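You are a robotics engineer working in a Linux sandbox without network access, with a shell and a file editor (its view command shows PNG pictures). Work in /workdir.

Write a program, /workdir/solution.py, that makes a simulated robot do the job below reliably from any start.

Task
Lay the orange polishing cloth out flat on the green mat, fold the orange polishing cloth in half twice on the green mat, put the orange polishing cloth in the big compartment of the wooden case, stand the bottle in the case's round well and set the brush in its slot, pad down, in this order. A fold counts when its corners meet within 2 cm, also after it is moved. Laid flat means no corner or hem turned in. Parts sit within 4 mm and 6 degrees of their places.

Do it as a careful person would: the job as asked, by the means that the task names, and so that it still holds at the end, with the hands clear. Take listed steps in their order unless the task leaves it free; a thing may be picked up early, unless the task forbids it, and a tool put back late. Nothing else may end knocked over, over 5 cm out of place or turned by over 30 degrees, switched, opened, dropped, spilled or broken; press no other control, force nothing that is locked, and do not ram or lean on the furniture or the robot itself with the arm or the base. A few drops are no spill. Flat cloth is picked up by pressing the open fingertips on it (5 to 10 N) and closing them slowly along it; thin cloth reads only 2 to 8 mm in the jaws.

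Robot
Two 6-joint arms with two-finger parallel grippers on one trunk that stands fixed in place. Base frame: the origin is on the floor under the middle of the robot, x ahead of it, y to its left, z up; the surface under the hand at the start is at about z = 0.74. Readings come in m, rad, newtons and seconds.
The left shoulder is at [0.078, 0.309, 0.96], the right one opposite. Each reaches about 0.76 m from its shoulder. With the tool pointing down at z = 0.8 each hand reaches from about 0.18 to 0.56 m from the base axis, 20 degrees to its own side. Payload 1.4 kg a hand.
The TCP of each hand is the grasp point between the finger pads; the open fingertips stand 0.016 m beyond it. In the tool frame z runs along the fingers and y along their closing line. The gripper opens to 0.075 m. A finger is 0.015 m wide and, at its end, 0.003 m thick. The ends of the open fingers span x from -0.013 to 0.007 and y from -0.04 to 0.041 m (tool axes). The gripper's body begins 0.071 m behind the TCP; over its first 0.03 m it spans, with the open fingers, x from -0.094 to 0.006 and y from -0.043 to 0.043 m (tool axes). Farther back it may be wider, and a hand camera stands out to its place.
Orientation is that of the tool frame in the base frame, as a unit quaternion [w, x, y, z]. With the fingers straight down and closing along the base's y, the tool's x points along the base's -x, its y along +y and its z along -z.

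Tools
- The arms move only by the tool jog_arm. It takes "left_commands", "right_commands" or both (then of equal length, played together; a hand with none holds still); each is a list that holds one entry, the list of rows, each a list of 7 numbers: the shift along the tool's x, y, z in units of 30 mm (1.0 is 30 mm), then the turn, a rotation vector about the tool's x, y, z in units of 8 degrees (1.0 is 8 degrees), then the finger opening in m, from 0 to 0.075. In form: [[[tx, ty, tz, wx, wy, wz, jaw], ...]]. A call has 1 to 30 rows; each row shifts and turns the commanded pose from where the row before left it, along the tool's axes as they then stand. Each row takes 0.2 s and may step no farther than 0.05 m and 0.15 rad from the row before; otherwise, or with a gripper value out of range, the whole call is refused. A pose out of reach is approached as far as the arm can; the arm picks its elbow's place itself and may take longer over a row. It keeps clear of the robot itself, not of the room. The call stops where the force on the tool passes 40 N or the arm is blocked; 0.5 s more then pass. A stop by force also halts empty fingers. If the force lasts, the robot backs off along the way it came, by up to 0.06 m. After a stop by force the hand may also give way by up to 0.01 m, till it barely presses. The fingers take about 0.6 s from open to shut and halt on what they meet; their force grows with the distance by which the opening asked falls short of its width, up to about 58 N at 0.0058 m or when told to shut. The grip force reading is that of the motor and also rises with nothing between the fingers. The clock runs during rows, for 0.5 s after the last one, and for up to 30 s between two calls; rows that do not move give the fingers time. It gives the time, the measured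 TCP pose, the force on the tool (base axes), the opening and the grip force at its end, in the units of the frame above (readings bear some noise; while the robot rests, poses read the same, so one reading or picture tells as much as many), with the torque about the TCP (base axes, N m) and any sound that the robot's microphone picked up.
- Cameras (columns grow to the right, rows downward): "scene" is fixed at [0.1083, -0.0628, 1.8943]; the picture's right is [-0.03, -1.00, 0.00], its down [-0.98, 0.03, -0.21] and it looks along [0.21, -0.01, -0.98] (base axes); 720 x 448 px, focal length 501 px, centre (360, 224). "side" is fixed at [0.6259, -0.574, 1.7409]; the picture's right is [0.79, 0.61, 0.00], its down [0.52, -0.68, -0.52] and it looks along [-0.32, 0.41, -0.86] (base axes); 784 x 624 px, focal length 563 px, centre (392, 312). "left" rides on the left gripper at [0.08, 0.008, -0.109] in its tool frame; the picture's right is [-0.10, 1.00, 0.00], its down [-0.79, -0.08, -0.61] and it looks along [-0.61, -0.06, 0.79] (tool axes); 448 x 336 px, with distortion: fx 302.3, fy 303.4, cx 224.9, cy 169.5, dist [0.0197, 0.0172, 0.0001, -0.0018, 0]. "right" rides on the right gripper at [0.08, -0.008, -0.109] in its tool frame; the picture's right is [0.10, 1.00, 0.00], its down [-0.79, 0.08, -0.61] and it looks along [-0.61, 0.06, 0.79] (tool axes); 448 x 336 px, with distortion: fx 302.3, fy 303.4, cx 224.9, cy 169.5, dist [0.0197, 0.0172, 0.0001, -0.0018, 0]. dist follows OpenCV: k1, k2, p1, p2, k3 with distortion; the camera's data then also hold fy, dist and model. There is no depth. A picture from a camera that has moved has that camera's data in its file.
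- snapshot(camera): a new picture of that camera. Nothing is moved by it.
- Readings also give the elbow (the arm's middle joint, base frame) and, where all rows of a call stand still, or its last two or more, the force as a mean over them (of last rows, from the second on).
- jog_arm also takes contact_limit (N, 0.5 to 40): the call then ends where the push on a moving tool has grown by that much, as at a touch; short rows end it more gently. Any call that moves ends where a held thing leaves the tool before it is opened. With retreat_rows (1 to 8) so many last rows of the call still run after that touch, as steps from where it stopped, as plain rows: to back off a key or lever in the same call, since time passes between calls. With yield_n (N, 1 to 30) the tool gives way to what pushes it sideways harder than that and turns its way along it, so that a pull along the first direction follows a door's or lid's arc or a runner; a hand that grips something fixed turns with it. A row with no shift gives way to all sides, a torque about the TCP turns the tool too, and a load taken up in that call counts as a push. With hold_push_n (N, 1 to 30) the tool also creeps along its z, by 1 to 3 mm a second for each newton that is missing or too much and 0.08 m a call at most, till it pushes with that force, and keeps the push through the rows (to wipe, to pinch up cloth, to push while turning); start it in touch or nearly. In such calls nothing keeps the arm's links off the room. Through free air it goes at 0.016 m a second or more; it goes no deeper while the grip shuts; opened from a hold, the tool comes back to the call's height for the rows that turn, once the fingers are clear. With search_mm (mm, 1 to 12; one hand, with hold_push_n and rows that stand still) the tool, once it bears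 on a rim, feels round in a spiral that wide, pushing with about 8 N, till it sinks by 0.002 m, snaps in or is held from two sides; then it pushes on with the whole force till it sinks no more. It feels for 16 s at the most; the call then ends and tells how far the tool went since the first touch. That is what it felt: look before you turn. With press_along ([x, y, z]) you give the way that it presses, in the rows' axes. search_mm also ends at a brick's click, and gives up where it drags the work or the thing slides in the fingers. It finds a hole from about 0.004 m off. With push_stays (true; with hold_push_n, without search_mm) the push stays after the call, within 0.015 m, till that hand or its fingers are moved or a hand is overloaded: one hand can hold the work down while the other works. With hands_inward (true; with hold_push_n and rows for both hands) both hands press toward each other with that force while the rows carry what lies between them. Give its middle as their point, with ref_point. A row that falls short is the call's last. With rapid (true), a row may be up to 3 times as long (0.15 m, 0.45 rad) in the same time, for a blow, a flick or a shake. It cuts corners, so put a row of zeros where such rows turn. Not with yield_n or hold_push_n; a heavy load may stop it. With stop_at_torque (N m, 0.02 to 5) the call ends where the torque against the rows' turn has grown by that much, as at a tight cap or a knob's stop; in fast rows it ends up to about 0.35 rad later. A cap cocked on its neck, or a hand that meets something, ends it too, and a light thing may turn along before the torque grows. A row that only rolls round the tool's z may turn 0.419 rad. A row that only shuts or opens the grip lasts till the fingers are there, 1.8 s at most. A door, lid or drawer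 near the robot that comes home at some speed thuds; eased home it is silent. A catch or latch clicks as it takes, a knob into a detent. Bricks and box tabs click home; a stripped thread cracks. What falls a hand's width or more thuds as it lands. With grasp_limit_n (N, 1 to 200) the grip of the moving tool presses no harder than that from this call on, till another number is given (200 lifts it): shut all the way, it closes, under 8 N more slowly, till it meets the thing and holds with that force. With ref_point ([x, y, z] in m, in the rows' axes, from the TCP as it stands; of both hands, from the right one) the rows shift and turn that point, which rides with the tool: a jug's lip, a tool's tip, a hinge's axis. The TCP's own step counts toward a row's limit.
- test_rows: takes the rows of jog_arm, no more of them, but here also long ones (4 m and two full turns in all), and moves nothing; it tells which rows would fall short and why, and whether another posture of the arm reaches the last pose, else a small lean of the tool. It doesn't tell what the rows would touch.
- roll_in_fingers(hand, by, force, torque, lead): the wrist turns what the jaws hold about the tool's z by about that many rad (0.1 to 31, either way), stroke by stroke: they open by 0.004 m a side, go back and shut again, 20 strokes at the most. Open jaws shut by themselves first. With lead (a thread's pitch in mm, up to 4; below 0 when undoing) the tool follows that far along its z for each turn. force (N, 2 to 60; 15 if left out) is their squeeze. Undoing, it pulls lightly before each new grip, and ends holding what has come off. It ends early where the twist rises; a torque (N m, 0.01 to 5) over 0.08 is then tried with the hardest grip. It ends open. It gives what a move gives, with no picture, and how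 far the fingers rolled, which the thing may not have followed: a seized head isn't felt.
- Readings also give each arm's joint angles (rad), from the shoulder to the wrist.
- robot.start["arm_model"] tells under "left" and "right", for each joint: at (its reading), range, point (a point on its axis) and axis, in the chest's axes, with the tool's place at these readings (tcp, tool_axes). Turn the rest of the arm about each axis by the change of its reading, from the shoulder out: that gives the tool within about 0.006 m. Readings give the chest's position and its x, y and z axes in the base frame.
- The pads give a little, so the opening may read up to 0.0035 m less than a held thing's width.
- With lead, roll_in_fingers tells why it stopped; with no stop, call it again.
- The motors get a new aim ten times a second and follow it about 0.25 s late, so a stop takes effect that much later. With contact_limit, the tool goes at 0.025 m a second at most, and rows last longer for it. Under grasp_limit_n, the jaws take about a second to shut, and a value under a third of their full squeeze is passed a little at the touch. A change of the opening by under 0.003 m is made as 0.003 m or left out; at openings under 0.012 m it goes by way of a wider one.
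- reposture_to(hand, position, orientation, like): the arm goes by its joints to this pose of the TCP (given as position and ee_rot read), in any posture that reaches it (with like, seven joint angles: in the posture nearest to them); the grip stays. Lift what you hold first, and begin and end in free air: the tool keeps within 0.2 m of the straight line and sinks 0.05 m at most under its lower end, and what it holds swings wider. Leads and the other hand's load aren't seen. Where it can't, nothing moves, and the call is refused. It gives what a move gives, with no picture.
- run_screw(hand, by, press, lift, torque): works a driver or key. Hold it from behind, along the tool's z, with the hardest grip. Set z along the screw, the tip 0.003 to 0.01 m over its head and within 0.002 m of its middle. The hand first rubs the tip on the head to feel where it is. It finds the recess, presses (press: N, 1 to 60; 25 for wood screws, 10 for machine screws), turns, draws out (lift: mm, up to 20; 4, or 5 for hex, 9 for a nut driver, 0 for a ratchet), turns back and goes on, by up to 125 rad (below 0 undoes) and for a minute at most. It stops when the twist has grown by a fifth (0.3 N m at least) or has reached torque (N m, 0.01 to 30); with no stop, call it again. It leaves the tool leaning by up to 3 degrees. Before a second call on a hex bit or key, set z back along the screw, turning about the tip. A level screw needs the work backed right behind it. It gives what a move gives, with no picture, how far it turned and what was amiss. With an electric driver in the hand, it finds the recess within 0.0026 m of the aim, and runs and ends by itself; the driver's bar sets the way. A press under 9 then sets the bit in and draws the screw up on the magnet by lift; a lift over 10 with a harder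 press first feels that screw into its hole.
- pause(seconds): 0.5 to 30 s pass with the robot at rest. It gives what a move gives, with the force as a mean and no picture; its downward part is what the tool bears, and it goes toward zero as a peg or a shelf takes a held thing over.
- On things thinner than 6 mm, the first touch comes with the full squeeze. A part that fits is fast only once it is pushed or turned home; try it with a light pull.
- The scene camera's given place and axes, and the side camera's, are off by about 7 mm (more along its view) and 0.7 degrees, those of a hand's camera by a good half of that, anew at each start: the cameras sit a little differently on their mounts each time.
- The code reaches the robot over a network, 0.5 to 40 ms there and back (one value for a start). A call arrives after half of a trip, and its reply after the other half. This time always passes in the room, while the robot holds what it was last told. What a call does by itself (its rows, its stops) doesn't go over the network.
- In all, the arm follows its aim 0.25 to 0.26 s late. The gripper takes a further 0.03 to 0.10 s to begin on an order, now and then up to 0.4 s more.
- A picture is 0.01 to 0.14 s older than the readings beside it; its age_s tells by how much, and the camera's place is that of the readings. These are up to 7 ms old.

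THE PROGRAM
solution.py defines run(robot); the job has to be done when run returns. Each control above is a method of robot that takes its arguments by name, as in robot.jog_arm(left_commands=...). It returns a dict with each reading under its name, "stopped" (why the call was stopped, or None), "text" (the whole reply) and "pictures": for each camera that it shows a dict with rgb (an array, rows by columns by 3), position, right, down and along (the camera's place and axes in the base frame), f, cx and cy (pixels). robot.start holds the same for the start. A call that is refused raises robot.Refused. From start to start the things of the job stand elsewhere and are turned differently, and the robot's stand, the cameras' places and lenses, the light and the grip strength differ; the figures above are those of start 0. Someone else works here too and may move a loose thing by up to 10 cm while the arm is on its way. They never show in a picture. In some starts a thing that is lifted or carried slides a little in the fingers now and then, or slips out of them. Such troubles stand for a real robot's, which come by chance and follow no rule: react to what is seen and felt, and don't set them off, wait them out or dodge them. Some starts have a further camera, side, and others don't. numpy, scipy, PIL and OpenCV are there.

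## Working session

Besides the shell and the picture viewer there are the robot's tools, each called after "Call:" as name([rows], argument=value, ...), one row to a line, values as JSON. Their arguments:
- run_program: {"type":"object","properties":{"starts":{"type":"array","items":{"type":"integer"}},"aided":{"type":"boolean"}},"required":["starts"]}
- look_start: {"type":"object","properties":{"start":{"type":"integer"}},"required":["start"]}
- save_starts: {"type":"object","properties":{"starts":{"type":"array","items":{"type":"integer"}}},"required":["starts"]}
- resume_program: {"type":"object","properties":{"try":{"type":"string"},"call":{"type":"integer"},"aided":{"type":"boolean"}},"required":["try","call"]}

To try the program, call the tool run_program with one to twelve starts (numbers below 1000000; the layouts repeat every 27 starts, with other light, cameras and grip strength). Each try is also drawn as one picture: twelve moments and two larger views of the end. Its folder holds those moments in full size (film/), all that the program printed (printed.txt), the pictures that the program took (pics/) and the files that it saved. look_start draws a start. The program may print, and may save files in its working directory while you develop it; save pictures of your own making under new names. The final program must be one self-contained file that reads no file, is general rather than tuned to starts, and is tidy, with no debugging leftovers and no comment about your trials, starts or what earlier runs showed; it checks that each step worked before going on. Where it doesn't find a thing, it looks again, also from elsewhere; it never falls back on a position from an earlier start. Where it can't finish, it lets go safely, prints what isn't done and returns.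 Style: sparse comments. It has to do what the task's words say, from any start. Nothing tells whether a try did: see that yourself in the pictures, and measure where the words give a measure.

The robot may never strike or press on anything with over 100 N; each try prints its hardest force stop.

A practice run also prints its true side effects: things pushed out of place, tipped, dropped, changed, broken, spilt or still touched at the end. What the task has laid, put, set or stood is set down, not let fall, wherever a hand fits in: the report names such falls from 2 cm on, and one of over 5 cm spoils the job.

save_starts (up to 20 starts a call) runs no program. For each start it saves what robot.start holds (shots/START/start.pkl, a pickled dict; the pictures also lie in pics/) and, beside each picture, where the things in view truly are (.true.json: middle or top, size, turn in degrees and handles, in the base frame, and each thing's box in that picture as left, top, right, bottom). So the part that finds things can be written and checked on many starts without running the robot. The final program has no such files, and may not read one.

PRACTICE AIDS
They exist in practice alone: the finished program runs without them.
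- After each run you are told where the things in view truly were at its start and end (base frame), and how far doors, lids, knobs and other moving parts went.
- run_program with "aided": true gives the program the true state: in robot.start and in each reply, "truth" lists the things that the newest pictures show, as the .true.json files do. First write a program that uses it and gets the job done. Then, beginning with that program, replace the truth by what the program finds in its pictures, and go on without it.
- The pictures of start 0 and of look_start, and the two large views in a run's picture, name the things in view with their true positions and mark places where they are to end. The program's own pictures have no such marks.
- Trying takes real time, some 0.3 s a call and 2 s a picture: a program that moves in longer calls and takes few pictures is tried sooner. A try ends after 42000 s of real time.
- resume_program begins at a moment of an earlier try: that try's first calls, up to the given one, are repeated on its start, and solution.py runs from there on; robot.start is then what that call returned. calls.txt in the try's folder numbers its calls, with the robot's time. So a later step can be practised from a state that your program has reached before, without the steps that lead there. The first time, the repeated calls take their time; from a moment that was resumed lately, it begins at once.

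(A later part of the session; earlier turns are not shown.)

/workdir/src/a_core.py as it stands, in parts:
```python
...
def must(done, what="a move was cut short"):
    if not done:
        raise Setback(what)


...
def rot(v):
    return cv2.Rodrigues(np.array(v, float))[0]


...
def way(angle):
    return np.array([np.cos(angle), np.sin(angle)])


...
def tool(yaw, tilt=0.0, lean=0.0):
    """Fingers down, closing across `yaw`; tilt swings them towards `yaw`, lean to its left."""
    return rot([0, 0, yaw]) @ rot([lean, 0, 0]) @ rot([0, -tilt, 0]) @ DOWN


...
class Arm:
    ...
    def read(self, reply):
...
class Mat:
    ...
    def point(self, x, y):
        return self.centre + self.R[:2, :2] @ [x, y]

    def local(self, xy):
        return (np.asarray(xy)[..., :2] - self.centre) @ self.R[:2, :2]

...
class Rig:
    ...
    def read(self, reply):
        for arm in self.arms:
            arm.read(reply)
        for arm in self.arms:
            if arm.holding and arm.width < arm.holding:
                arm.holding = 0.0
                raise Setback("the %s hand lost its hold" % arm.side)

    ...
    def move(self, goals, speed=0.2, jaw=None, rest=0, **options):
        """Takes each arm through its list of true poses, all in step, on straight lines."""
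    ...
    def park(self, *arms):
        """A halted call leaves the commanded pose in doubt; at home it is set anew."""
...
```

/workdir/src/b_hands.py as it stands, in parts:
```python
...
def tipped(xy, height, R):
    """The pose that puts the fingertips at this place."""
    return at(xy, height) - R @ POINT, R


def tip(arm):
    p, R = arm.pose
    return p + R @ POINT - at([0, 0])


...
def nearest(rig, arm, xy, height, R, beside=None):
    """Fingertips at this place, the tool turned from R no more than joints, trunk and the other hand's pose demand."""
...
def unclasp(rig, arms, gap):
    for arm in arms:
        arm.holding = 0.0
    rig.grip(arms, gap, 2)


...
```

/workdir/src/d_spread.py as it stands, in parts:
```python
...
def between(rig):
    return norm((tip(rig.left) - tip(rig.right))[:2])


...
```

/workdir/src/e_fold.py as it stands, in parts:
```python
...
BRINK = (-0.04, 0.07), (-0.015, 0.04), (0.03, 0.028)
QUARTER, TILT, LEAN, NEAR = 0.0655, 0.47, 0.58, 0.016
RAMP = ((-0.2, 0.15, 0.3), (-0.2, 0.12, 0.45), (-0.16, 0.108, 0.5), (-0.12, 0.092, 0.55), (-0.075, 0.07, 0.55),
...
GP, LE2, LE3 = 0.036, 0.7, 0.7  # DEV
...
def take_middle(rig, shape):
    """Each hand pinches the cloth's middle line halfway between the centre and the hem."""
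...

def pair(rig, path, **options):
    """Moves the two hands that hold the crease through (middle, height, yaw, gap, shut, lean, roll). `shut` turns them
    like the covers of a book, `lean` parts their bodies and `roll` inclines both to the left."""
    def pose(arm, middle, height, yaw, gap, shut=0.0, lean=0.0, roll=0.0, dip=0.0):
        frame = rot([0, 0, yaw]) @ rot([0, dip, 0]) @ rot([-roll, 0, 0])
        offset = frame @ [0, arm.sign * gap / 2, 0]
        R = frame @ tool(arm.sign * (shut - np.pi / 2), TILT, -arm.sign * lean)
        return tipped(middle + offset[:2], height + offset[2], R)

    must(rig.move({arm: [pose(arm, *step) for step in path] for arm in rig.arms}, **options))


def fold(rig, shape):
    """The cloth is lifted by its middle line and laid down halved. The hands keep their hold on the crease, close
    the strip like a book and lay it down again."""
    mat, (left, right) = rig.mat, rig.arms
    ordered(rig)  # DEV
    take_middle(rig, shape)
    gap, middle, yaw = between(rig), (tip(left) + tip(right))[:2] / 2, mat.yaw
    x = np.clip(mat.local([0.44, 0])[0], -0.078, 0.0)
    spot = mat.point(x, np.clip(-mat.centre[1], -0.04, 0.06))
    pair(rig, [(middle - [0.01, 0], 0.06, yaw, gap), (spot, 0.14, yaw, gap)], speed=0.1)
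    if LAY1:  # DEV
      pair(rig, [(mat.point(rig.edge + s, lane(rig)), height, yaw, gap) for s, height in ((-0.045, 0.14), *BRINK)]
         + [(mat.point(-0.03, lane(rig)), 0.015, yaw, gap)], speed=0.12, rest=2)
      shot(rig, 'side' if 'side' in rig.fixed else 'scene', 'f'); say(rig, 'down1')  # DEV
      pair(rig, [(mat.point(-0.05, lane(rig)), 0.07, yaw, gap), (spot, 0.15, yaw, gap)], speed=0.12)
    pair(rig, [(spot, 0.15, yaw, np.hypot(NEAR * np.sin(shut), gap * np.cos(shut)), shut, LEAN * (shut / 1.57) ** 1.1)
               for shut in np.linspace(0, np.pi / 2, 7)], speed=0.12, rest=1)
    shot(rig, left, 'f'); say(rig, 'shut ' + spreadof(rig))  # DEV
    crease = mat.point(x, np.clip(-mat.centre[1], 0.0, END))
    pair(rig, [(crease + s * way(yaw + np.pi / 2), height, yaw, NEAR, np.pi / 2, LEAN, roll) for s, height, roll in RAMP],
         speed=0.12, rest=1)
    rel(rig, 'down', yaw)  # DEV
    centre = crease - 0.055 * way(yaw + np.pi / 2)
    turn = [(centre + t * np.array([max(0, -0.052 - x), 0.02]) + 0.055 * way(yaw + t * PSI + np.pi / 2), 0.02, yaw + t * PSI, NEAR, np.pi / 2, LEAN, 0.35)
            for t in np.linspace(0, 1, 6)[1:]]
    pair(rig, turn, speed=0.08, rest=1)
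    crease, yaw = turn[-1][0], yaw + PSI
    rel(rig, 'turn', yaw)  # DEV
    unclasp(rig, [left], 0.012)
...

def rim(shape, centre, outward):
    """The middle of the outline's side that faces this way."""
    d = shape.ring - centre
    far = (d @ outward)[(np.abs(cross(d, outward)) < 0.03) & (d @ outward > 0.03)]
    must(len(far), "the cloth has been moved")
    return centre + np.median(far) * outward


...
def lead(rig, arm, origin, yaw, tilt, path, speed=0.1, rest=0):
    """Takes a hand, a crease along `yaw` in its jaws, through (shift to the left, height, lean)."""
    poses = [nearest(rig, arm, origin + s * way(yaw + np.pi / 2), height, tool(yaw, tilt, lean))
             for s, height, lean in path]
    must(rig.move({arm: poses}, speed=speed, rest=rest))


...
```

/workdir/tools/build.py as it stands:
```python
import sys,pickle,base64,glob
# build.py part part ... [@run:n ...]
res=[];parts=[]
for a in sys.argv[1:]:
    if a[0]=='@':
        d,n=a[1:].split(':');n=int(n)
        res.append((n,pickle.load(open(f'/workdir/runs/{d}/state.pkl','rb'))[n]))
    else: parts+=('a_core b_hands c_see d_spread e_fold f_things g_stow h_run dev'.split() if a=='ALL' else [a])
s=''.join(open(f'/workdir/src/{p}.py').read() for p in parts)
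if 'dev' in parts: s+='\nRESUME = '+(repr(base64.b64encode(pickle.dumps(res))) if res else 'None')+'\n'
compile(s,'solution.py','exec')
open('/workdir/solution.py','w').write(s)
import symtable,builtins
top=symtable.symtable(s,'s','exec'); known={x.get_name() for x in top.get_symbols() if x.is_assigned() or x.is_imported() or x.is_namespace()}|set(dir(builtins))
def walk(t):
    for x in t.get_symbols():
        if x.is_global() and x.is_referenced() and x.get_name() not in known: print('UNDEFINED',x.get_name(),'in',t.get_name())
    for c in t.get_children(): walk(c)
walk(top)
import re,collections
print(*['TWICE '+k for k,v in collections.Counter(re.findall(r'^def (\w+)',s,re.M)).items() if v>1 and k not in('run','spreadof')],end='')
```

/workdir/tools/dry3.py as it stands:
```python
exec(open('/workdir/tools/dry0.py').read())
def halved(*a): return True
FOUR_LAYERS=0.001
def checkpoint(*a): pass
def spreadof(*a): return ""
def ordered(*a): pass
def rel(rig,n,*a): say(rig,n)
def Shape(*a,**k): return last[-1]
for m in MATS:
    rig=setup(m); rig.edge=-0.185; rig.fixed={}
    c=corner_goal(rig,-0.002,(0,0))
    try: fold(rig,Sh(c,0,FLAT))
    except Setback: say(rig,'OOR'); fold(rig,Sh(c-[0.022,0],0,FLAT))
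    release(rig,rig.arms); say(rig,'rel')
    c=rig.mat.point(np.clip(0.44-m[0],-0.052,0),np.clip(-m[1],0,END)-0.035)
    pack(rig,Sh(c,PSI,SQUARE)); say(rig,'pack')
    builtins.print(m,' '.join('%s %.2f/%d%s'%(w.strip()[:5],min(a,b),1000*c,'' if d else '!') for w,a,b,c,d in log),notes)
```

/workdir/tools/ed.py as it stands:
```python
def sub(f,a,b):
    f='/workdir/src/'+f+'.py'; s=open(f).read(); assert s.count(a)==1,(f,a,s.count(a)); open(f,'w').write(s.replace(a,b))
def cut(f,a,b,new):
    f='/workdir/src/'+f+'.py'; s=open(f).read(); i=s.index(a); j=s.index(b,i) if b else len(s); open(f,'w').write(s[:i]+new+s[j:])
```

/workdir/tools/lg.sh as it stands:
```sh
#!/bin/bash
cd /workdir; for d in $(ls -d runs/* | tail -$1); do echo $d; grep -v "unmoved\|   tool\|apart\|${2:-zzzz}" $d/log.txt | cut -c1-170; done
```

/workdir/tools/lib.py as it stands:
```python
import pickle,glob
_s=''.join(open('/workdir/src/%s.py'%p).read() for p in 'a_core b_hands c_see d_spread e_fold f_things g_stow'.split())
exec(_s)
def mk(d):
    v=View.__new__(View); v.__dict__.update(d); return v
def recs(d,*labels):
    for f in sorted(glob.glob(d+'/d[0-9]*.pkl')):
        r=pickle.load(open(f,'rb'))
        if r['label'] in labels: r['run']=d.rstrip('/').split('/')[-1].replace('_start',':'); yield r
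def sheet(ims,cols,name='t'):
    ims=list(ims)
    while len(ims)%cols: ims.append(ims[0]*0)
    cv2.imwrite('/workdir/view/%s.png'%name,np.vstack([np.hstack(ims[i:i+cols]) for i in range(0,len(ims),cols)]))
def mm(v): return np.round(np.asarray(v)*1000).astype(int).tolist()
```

Call:
resume_program(try="166_start14", call=117, aided=true)

```text
start 14: the program ran to its end; ended at 265 s after 41 calls; force stops 0; side effects: care cloth is still touched; picture: runs/182_start14/film.png
truly, at the start (base frame, m): orange polishing cloth middle [0.465, -0.309, 0.757], its own corners [[0.476, -0.193, 0.741], [0.47, -0.289, 0.741], [0.515, -0.383, 0.744], [0.474, -0.254, 0.773]], 24% lying open; green mat top [0.525, -0.055, 0.74], turned -90.0 degrees; big compartment of the wooden case top [0.485, 0.298, 0.75], turned -90.0 degrees; cleaner bottle middle [0.523, 0.543, 0.789], turned -73.0 degrees; record brush middle [0.449, 0.432, 0.76], turned -81.0 degrees; cleaning job tray middle [0.485, 0.31, 0.747], turned -90.0 degrees; wooden case middle [0.485, 0.268, 0.758], turned -90.0 degrees
truly, at the end (base frame, m): orange polishing cloth middle [0.447, 0.001, 0.854], its own corners [[0.441, 0.128, 0.796], [0.44, -0.122, 0.796], [0.455, -0.128, 0.795], [0.448, 0.114, 0.793]], 9% lying open; green mat top [0.525, -0.055, 0.74], turned -90.0 degrees; big compartment of the wooden case top [0.485, 0.298, 0.75], turned -90.0 degrees; cleaner bottle middle [0.523, 0.543, 0.789], turned -73.0 degrees; record brush middle [0.449, 0.432, 0.76], turned -81.0 degrees; wooden case middle [0.485, 0.268, 0.758], turned -90.0 degrees; cleaning job tray middle [0.485, 0.31, 0.747], turned -90.0 degrees
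truly, parts that move: channel one fader slides from 0 (shut) to 70 (open) mm: 0 at the start, 0 to 0 on the way, 0 at the end; channel two fader slides from 0 (shut) to 70 (open) mm: 8 at the start, 8 to 8 on the way, 8 at the end; channel three fader slides from 0 (shut) to 70 (open) mm: 4 at the start, 4 to 4 on the way, 4 at the end; channel four fader slides from 0 (shut) to 70 (open) mm: 0 at the start, 0 to 0 on the way, 0 at the end
```

```bash
cd /workdir && tools/lg.sh 1; G=1 python3 tools/fp.py f,h 4 400 $(ls runs | tail -1)
```

```text
runs/182_start14
[122 177s] flat open 1.00 top 9 [[-127,168,1],[-136,-84,7],[118,-93,1],[123,159,2]] w [0, 0]
  [132] tent l [105, 104] true [102, -104] [-20, -21] w 19
  [133] tent r [108, 102] true [104, -104] [-25, -25] w 19
[133 196s] pinched open 0.82 top 43 [[-108,166,1],[-115,-85,7],[93,-93,1],[98,158,2]] w [19, 19]
[134 198s] lifted open 0.08 top 153 [[-72,180,25],[-90,-70,27],[-77,-71,25],[-69,177,26]] w [19, 19]
base     139 hang x[-40,-53,-31,-37] y[2,-10,16,8] z[-102,-91,-106,-110]  LAID x[-49,-56,-37,-32] y[-100,-96,-89,-103]  25
dip.15   145 hang x[-47,-61,-45,-54] y[-13,-24,1,-13] z[-103,-87,-100,-103]  LAID x[-57,-61,-42,-40] y[-92,-92,-84,-98]  22
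dip-.1   151 hang x[-30,-53,-22,-29] y[1,-18,10,5] z[-106,-92,-108,-112]  LAID x[-51,-55,-31,-31] y[-97,-98,-96,-107]  26
dip.3    157 hang x[-50,-69,-56,-67] y[-12,-25,1,-15] z[-101,-80,-96,-95]  LAID x[-17,-48,-33,-32] y[-107,-99,-90,-103]  32
```

View /workdir/view/t.png

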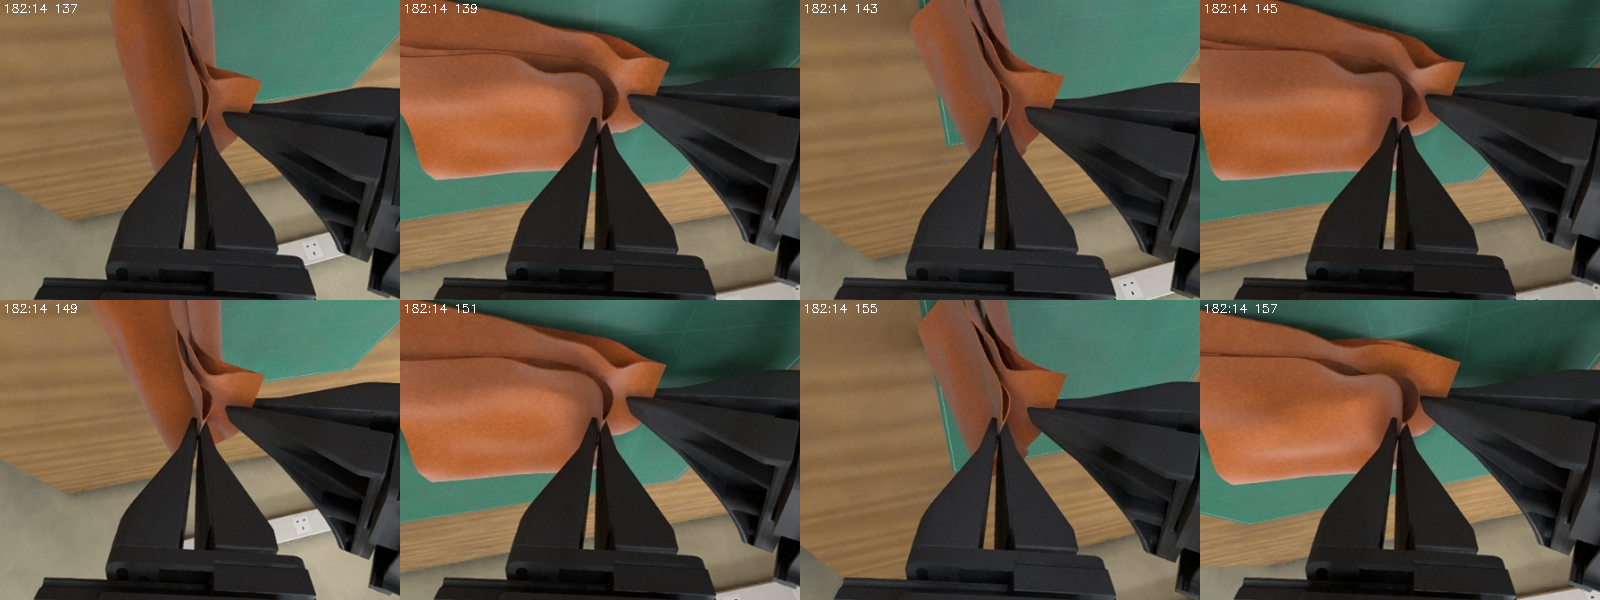

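```bash
cd /workdir && python3 - <<'E'
exec(open('tools/ed.py').read())
cut('e_fold','QUARTER, TILT','GP, LE2','''QUARTER, TILT, LEAN, NEAR = 0.076, 0.47, 0.58, 0.016
RAMP = ((-0.2, 0.15, 0.3), (-0.2, 0.12, 0.45), (-0.16, 0.108, 0.5), (-0.12, 0.092, 0.55), (-0.075, 0.07, 0.6),
        (-0.035, 0.048, 0.68), (0, 0.036, 0.68))
END, PSI, STAG = 0.06, 0.95, 0.004  # DEV
''')
cut('e_fold','def pair(','def rim(','''def pair(rig, path, **options):
    """Moves the two hands that hold the crease through (middle, height, yaw, gap, shut, lean, roll). `shut` turns them
    like the covers of a book, `lean` parts their bodies and `roll` inclines both to the left."""
    def pose(arm, middle, height, yaw, gap, shut=0.0, lean=0.0, roll=0.0, dip=0.0):
        frame = rot([0, 0, yaw]) @ rot([0, dip, 0]) @ rot([-roll, 0, 0])
        offset = frame @ [0, arm.sign * gap / 2, -arm.sign * STAG * roll / 1.36]
        R = frame @ tool(arm.sign * (shut - np.pi / 2), TILT, -arm.sign * lean)
        return tipped(middle + offset[:2], height + offset[2], R)

    must(rig.move({arm: [pose(arm, *step) for step in path] for arm in rig.arms}, **options))


def fold(rig, shape):
    """The cloth is lifted by its middle line, which halves it. The hands keep their hold on the crease, close
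    the strip like a book and lay it down."""
    mat, (left, right) = rig.mat, rig.arms
    ordered(rig)  # DEV
    take_middle(rig, shape)
    gap, middle, yaw = between(rig), (tip(left) + tip(right))[:2] / 2, mat.yaw
    x = np.clip(mat.local([0.44, 0])[0], -0.078, 0.0)
    spot = mat.point(x, np.clip(-mat.centre[1], -0.04, 0.06))
    pair(rig, [(middle - [0.01, 0], 0.06, yaw, gap), (spot, 0.14, yaw, gap)], speed=0.1)
    pair(rig, [(spot, 0.16, yaw, np.hypot(NEAR * np.sin(shut), gap * np.cos(shut)), shut, LEAN * (shut / 1.57) ** 1.1, 0, -0.06 * shut)
               for shut in np.linspace(0, np.pi / 2, 7)], speed=0.1, rest=1)
    crease = mat.point(x, np.clip(-mat.centre[1], 0.02, END))
    ramp = [(crease + s * way(yaw + np.pi / 2), height, yaw, NEAR, np.pi / 2, LEAN, roll, max(s, -0.1)) for s, height, roll in RAMP]
    pair(rig, ramp[:1], speed=0.12, rest=2)
    rel(rig, 'shut', yaw)  # DEV
    pair(rig, ramp[1:], speed=0.12, rest=1)
    rel(rig, 'down', yaw)  # DEV
    unclasp(rig, [right], 0.01)
    p, R = right.aim
    rig.move({right: [(p - 0.03 * R[:, 2], R), (p - 0.08 * R[:, 2] - 0.03 * mat.R[:, 1], R)]}, speed=0.08)
    rel(rig, 'right', yaw)  # DEV
    rig.park(right)
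    centre = crease - 0.05 * way(yaw + np.pi / 2)
    turn = [(centre + t * np.array([max(0, -0.052 - x), 0.01]) + 0.07 * way(yaw + t * PSI + np.pi / 2), yaw + t * PSI)
            for t in np.linspace(0, 1, 6)]
    must(rig.move({left: [nearest(rig, left, xy, 0.012, tool(yaw, TILT, -0.9)) for xy, yaw in turn]}, speed=0.08, rest=1))
    crease, yaw = turn[-1]
    rel(rig, 'turn', yaw, left)  # DEV
    unclasp(rig, [left], 0.01)
    lead(rig, left, crease, yaw, TILT, [(0.035, 0.02, -0.8), (0.06, 0.08, -0.6)], speed=0.08)
    rel(rig, 'free', yaw, left)  # DEV


''')
E
sed -i 's/np.clip(-m\[1\],0,END)-0.035/np.clip(-m[1],0.02,END)-0.02/' tools/dry3.py; python3 tools/dry3.py; python3 tools/build.py ALL exp75 @166_start14:117
```

```text
(0.475, -0.155) pinch 0.33/57 shut 0.27/16 down 0.36/17! right 0.99/17! turn 0.12/122! free 0.11/252 rel 0.04/227! wedge 0.13/267 hang 0.12/217 bay 0.56/337 pack 0.37/299 []
(0.525, -0.155) pinch 0.04/57 shut 0.06/16 down 0.33/17! right 0.98/17! turn 0.16/122! free 0.12/252 rel 0.04/223 wedge 0.13/288 hang 0.12/230 bay 0.47/347 pack 0.29/309 []
(0.525, -0.005) pinch 0.33/57 shut 0.38/16 down 0.30/17 right 0.52/17 turn 0.31/120 free 0.28/338 rel 0.19/314 wedge 0.18/374 hang 0.12/311 bay 0.61/492 pack 0.68/456 []
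(0.475, 0.045) pinch 0.34/57 shut 0.54/16 down 0.27/17 right 0.27/17 turn 0.31/120 free 0.32/378 rel 0.22/357! wedge 0.15/392 hang 0.12/334 bay 0.47/540 pack 0.61/504 []
(0.475, -0.105) pinch 0.34/57 shut 0.47/16 down 0.30/17! right 0.83/17! turn 0.16/120! free 0.12/287 rel 0.03/263! wedge 0.15/303 hang 0.12/253 bay 0.63/388 pack 0.43/351 []
(0.425, -0.055) pinch 0.35/57 shut 0.58/16 down 0.22/17! right 0.69/17! turn 0.20/120! free 0.12/318 rel 0.03/296! wedge 0.21/331 hang 0.12/276 bay 0.71/430 pack 0.54/393 []
(0.525, -0.105) pinch 0.22/57 shut 0.24/16 down 0.33/17! right 0.79/17! turn 0.23/120! free 0.15/288 rel 0.07/261 wedge 0.14/323 hang 0.12/266 bay 0.53/396 pack 0.36/360 []
(0.475, -0.005) pinch 0.34/57 shut 0.54/16 down 0.27/17 right 0.55/17 turn 0.26/119 free 0.18/334 rel 0.08/311! wedge 0.13/350 hang 0.12/295 bay 0.60/488 pack 0.59/452 []
(0.525, -0.055) pinch 0.32/57 shut 0.34/16 down 0.30/17! right 0.59/17! turn 0.31/121! free 0.24/326 rel 0.16/300 wedge 0.15/360 hang 0.12/300 bay 0.63/445 pack 0.49/409 []
(0.475, -0.055) pinch 0.34/57 shut 0.54/16 down 0.28/17! right 0.62/17! turn 0.24/121! free 0.15/321 rel 0.05/298! wedge 0.19/340 hang 0.12/283 bay 0.70/438 pack 0.54/401 []
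(0.425, -0.105) pinch 0.34/57 shut 0.55/16 down 0.25/17! right 0.90/17! turn 0.12/122! free 0.12/286 rel 0.03/264! wedge 0.15/294 hang 0.12/247 bay 0.63/380 pack 0.43/342 []
(0.425, -0.005) pinch 0.35/57 shut 0.58/16 down 0.22/17 right 0.62/17 turn 0.22/121 free 0.14/330 rel 0.05/309! wedge 0.16/341 hang 0.12/287 bay 0.62/481 pack 0.59/444 []
(0.575, -0.055) OOR 0.31/92 pinch 0.18/57 shut 0.20/16 down 0.33/17! right 0.33/17! turn 0.31/122! free 0.36/338 rel 0.29/310 wedge 0.20/397! hang 0.12/323! bay 0.71/452 pack 0.58/416 []
```

Call:
resume_program(try="166_start14", call=117, aided=true)

```text
start 14: the program ran to its end; ended at 280 s after 59 calls; force stops 0; side effects: none; picture: runs/183_start14/film.png
truly, at the start (base frame, m): orange polishing cloth middle [0.465, -0.309, 0.757], its own corners [[0.476, -0.193, 0.741], [0.47, -0.289, 0.741], [0.515, -0.383, 0.744], [0.474, -0.254, 0.773]], 24% lying open; green mat top [0.525, -0.055, 0.74], turned -90.0 degrees; big compartment of the wooden case top [0.485, 0.298, 0.75], turned -90.0 degrees; cleaner bottle middle [0.523, 0.543, 0.789], turned -73.0 degrees; record brush middle [0.449, 0.432, 0.76], turned -81.0 degrees; cleaning job tray middle [0.485, 0.31, 0.747], turned -90.0 degrees; wooden case middle [0.485, 0.268, 0.758], turned -90.0 degrees
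truly, at the end (base frame, m): orange polishing cloth middle [0.489, 0.303, 0.755], its own corners [[0.541, 0.38, 0.756], [0.541, 0.352, 0.751], [0.568, 0.325, 0.751], [0.536, 0.378, 0.758]], 31% lying open; green mat top [0.525, -0.055, 0.74], turned -90.0 degrees; big compartment of the wooden case top [0.485, 0.298, 0.75], turned -90.0 degrees; cleaner bottle middle [0.523, 0.543, 0.789], turned -73.0 degrees; record brush middle [0.449, 0.432, 0.76], turned -81.0 degrees; wooden case middle [0.485, 0.268, 0.758], turned -90.0 degrees; cleaning job tray middle [0.485, 0.31, 0.747], turned -90.0 degrees; channel one fader middle [0.484, -0.698, 0.789], slid to 0.0 (shut 0.0, open 0.07); channel two fader middle [0.481, -0.728, 0.789], slid to 0.008 (shut 0.0, open 0.07); channel three fader middle [0.466, -0.755, 0.789], slid to 0.004 (shut 0.0, open 0.07); channel four fader middle [0.451, -0.781, 0.789], slid to 0.0 (shut 0.0, open 0.07)
truly, parts that move: channel one fader slides from 0 (shut) to 70 (open) mm: 0 at the start, 0 to 0 on the way, 0 at the end; channel two fader slides from 0 (shut) to 70 (open) mm: 8 at the start, 8 to 8 on the way, 8 at the end; channel three fader slides from 0 (shut) to 70 (open) mm: 4 at the start, 4 to 4 on the way, 4 at the end; channel four fader slides from 0 (shut) to 70 (open) mm: 0 at the start, 0 to 0 on the way, 0 at the end
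```

```bash
cd /workdir && tools/lg.sh 1; S=0.25 G=1 python3 tools/fp.py f,bay,survey 4 400 $(ls runs | tail -1):130:999
```

```text
runs/183_start14
[122 177s] flat open 1.00 top 9 [[-127,168,1],[-136,-84,7],[118,-93,1],[123,159,2]] w [0, 0]
  [132] tent l [107, 105] true [105, -102] [-44, -49] w 19
  [133] tent r [106, 106] true [104, -105] [-49, -51] w 19
[133 206s] pinched open 0.82 top 41 [[-106,168,1],[-116,-83,7],[93,-93,1],[101,157,2]] w [19, 19]
  [137] shut   25/27 [[-17,-12,14],[0,-6,12],[-15,-20,10]] b [-115, -134, 30]
  [139] down   24/24 [[-16,18,0],[-1,11,1],[-4,-2,0]] b [-137, -36, 1]
  [142] right  27/27 [[-16,18,0],[-1,12,1],[1,-3,1]] b [-137, -36, 1]
  [145] turn   28/28 [[-10,16,0],[4,7,1],[4,-8,0]] b [-92, -53, 1]
  [148] free   28/28 [[-10,16,0],[3,7,1],[4,-8,0]] b [-92, -53, 1]
[153 243s] fold [96, 121, 8] open 0.27 top 27 [[-111,-51,1],[-96,-46,2],[-83,-54,1],[-92,-52,1]] w [248, 252]
   spread 28/28 extents [137, 131] yaw 0.76
  [162] wedged 0.50 w33 38/38 [[-16,10,0],[10,8,2],[19,-5,0]] b [-91, -54, 1]
  [165] hang   52/65 [[11,-12,-2],[20,-22,22],[44,-27,39]] b [-5, 482, 8]
  [167] bay    61/62 [[5,3,-1],[5,-25,-7],[32,-52,-7]] b [11, 432, 18]
[174 278s] pack [236, 188, 112] open 0.31 top 29 [[19,435,16],[19,407,11],[46,380,11],[14,433,18]] w [252, 252]
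   spread 62/62 extents [134, 30] yaw 0.09
   bay 62/62 14 [147, 151] [79, 87]
[176 280s] PACKED False 62/62 open 0.31 top 29 [[19,435,16],[19,407,11],[46,380,11],[14,433,18]] w [747, 252]
```

View /workdir/view/t.png

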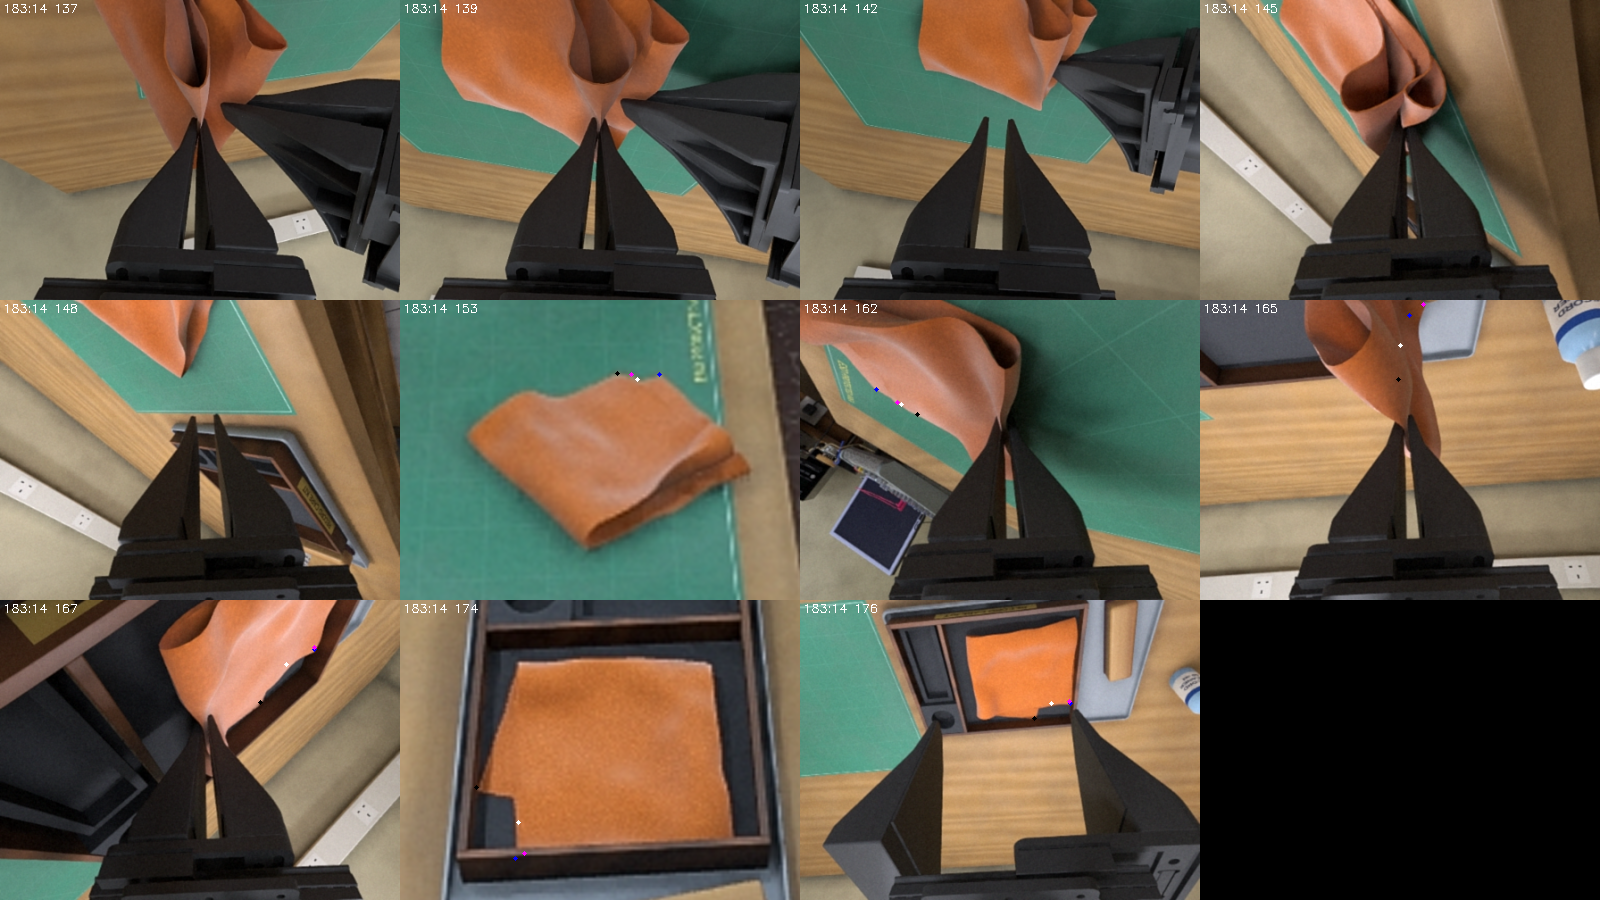

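```bash
cd /workdir && sed -n '/^def fold_twice/,/^def pack/p' src_bak_166/e_fold.py; sed -n '/fold_once \[/,/fold_twice \[/p' runs/166_start43/log.txt | cut -c1-170 | tail -22; sed -n '/fold_once \[/,/fold_twice \[/p' runs/166_start2/log.txt | cut -c1-170 | tail -22; for n in 60 61 62 63 65 66 70 71 73; do echo "--- $n"; head -c 420 src/exp$n.py; echo; done
```

```text
def fold_twice(rig, shape):
    """The right hand gathers both layers of the strip at its middle and lays half on half."""
    arm = rig.right
    centre, yaw, _ = shape.misfit(STRIP)
    xy = centre + D2 * way(yaw)
    R = pinch_tool(rig, arm, xy, yaw, 0.1, flips=[0])
    must(R is not None, "the cloth is out of reach")
    places = {arm: (xy, R)}
    must(hover(rig, places, G2) and unmoved(rig.look(arm), shape), "the cloth has been moved")
    c0 = own(rig); order = np.lexsort((c0[:, 2], c0[:, 1] > centre[1]))  # DEV
    pinch(rig, places, G2, P2, ease=E2)
    shot(rig, arm, 'f'); checkpoint(rig); print('  [%d] shut2 tilt %.2f' % (rig.robot.n, np.arccos(-R[2, 2])), str(mm((own(rig) - c0)[order, :2].T[::-1])).replace(' ', ''), 'w', mm(arm.width * 10))  # DEV
    if not FOUR_LAYERS < arm.width < 0.005:
        iron(rig, places, OPEN, push=5)
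        raise Setback("the pinch did not take both layers")
    lay_square(rig, yaw, np.arccos(min(1, -R[2, 2])))


def lead(rig, arm, origin, yaw, tilt, path, speed=0.1, rest=0):
    """Takes a hand, a crease along `yaw` in its jaws, through (shift to the left, height, lean)."""
    poses = [nearest(rig, arm, origin + s * way(yaw + np.pi / 2), height, tool(yaw, tilt, lean))
             for s, height, lean in path]
    must(rig.move({arm: poses}, speed=speed, rest=rest))


def lay_square(rig, yaw, tilt):
    mat, arm = rig.mat, rig.right

    def go(*path, **options):
        must(rig.move({arm: [nearest(rig, arm, xy, height, tool(course + np.pi / 2, tilt, lean))
                             for xy, height, course, lean in path]}, **options))

    last = mat.yaw + TURN
    crease = mat.point(-0.05, np.clip(SY - mat.centre[1], -0.07, 0.08)) + 0.05 * way(last)
    pivot = crease - (0.11 + RUN2) * way(last) + BEND2 * way(last + np.pi / 2)
    brink = mat.point(rig.edge, mat.local(pivot)[1] - BEND2)
    go(*[(tip(arm), height, yaw - np.pi / 2, 0) for height in (0.08, 0.14)], speed=0.1)
    go(*[(w[:2], 0.14, w[2], 0) for w in np.linspace([*tip(arm)[:2], yaw - np.pi / 2],
                                                     [*(brink - 0.045 * way(mat.yaw)), mat.yaw], 9)[1:]], rest=2)
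    shot(rig, arm, 'f'); say(rig, 'hang2')  # DEV
    go(*[(brink + s * way(mat.yaw), height, mat.yaw, 0.5) for s, height in BRINK],
       *[(pivot + BEND2 * way(course - np.pi / 2) + TRAIL2 * way(course), HB2, course, LE2)
         for course in np.linspace(mat.yaw, last, 7)],
       (crease, 0.016, last, LE2), speed=0.1, rest=1)
    shot(rig, arm, 'f'); say(rig, 'down2')  # DEV
    unclasp(rig, [arm], 0.022)
    go((crease + 0.03 * way(last), 0.018, last, LE2), (crease + 0.04 * way(last), 0.06, last, 0.3), speed=0.08)


def pack(rig, shape):
--- 60
def main(robot):
    global LIMIT
    LIMIT = 3000
    rig = begin(robot)
    shape = survey(rig)
    if shape.fits(FLAT, 0.02):
        shape = advance(rig, fold_once, shape, FLAT)
    if shape.fits(STRIP, 0.02):
        shape = advance(rig, fold_twice, shape, STRIP)

--- 61
def main(robot):
    global LIMIT
    LIMIT = 3000
    rig = begin(robot)
    shape = survey(rig)
    left, right = rig.arms
    centre, yaw, _ = shape.misfit(STRIP)
    across, R = way(yaw + np.pi / 2), tool(yaw + np.pi / 2, 0.3)
    hem = rim(shape, centre, -across) + 0.014 * across
    c0 = own(rig); order = np.lexsort((c0[:, 2], c0[:, 0] > hem[0]))
    def look(s): shot(rig, right, 'f'); shot(rig, left, 'f'); che
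--- 62
def main(robot):
    global LIMIT
    LIMIT = 3000
    rig = begin(robot)
    shape = survey(rig); L, Rt = rig.arms
    c = rig.mat.point(0.122, lane(rig) + 0.122); inward = way(-3 * np.pi / 4)
    up = own(rig)[np.argmin(np.linalg.norm(own(rig)[:, :2] - c, axis=1)), 2] > TABLE + 0.01
    def see(s): shot(rig, Rt, 'f'); say(rig, s)
    keep(rig, 'f', [inspect(rig, L, at(c), 0.13)])
    peer(rig, Rt, c); see('before')
--- 63
def main(robot):
    global LIMIT
    LIMIT = 900
    rig = begin(robot)
    shape = survey(rig)
    corners, _ = shape.box()
    take(rig, {arm: (corners[-1, arm.sign], way(- arm.sign * np.pi / 4), -arm.sign * np.pi / 4) for arm in rig.arms}, slack=0.6)
    lay_away(rig, np.pi / 4); release(rig, rig.arms)
    shape = survey(rig); say(rig, 'flipped')
    relay(rig, shape)
    shape = stretch(rig, draw_up(rig, survey(
--- 65
def main(robot):
    global LIMIT
    LIMIT = 3000
    def probe(rig, places, gap, ease):
        def bear(*steps):
            rig.send({arm: [(arm.pressing(tipped(xy, 0, rot(roll * np.r_[way(facing(R)), 0]) @ R), f), gap) for f, roll in steps] for arm, (xy, R) in places.items()})
            print('  f %2d roll %5.2f' % steps[-1], *['| %s y.z %6.3f tip %s' % (a.side[0], a.pose[1][2, 1], np.round(1000 * (tip(a) - [*
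--- 66
def main(robot):
    global LIMIT
    LIMIT = 3000
    rig = begin(robot)
    def show(s): print('%-10s' % s, *['| %s %s' % (np.round(1000 * (a.reading[0] - a.command[0]), 1), np.round(rotvec(a.reading[1] @ a.command[1].T), 3)) for a in rig.arms])
    def tour():
        rig.swing({a: tipped([0.45, 0.15 * a.sign], 0.08, tool(0, 0.2)) for a in rig.arms}); show('out')
        rig.park(); show('park')
    tour()
    rig
--- 70
def fold_a(rig, shape, gap=0.046, ease=0.019, inset=0.02, least=0.0):
    mat, places = rig.mat, {}
    corners = shape.box()[0]
    hems = {side: (corners[1, side] + corners[-1, side]) / 2 for side in (1, -1)}
    centre, across = (hems[1] + hems[-1]) / 2, unit(hems[1] - hems[-1])
    yaw = heading(across) - np.pi / 2
    for arm in rig.arms:
        xy = rim(shape, centre, arm.sign * across) - arm.sign * inset * ac
--- 71
def trial(rig, name, steps):
    rig.park(); shape = survey(rig)
    centre, yaw, mis = shape.misfit(STRIP[::-1])
    along, out = way(yaw + np.pi / 2), way(yaw)
    c0 = own(rig); order = np.lexsort((c0[:, 2], c0[:, 1] > centre[1]))
    print(name, 'misfit', mm(mis), str(mm((c0 - at(centre))[order, :2])).replace(' ', ''))
    a = rig.left
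    def look(s, cam=None): shot(rig, cam or a, 'f'); checkpoint(rig); print(' 
--- 73
def smooth(rig, centre, yaw):
    along = way(yaw + np.pi / 2)
    def pose(arm, s, h): return nearest(rig, arm, centre + 0.015 * way(yaw) + arm.sign * s * along, h, tool(yaw - arm.sign * np.pi / 2, np.interp(s, (0.05, 0.11), (0.6, 0.3))))
    s0, s1, push = 0.075, 0.108, 3
    must(rig.swing({b: pose(b, s0 + 0.03, 0.06) for b in rig.arms}, jaw=OPEN))
    must(rig.move({b: pose(b, s0, 0.012) for b in rig.arms}, speed
```

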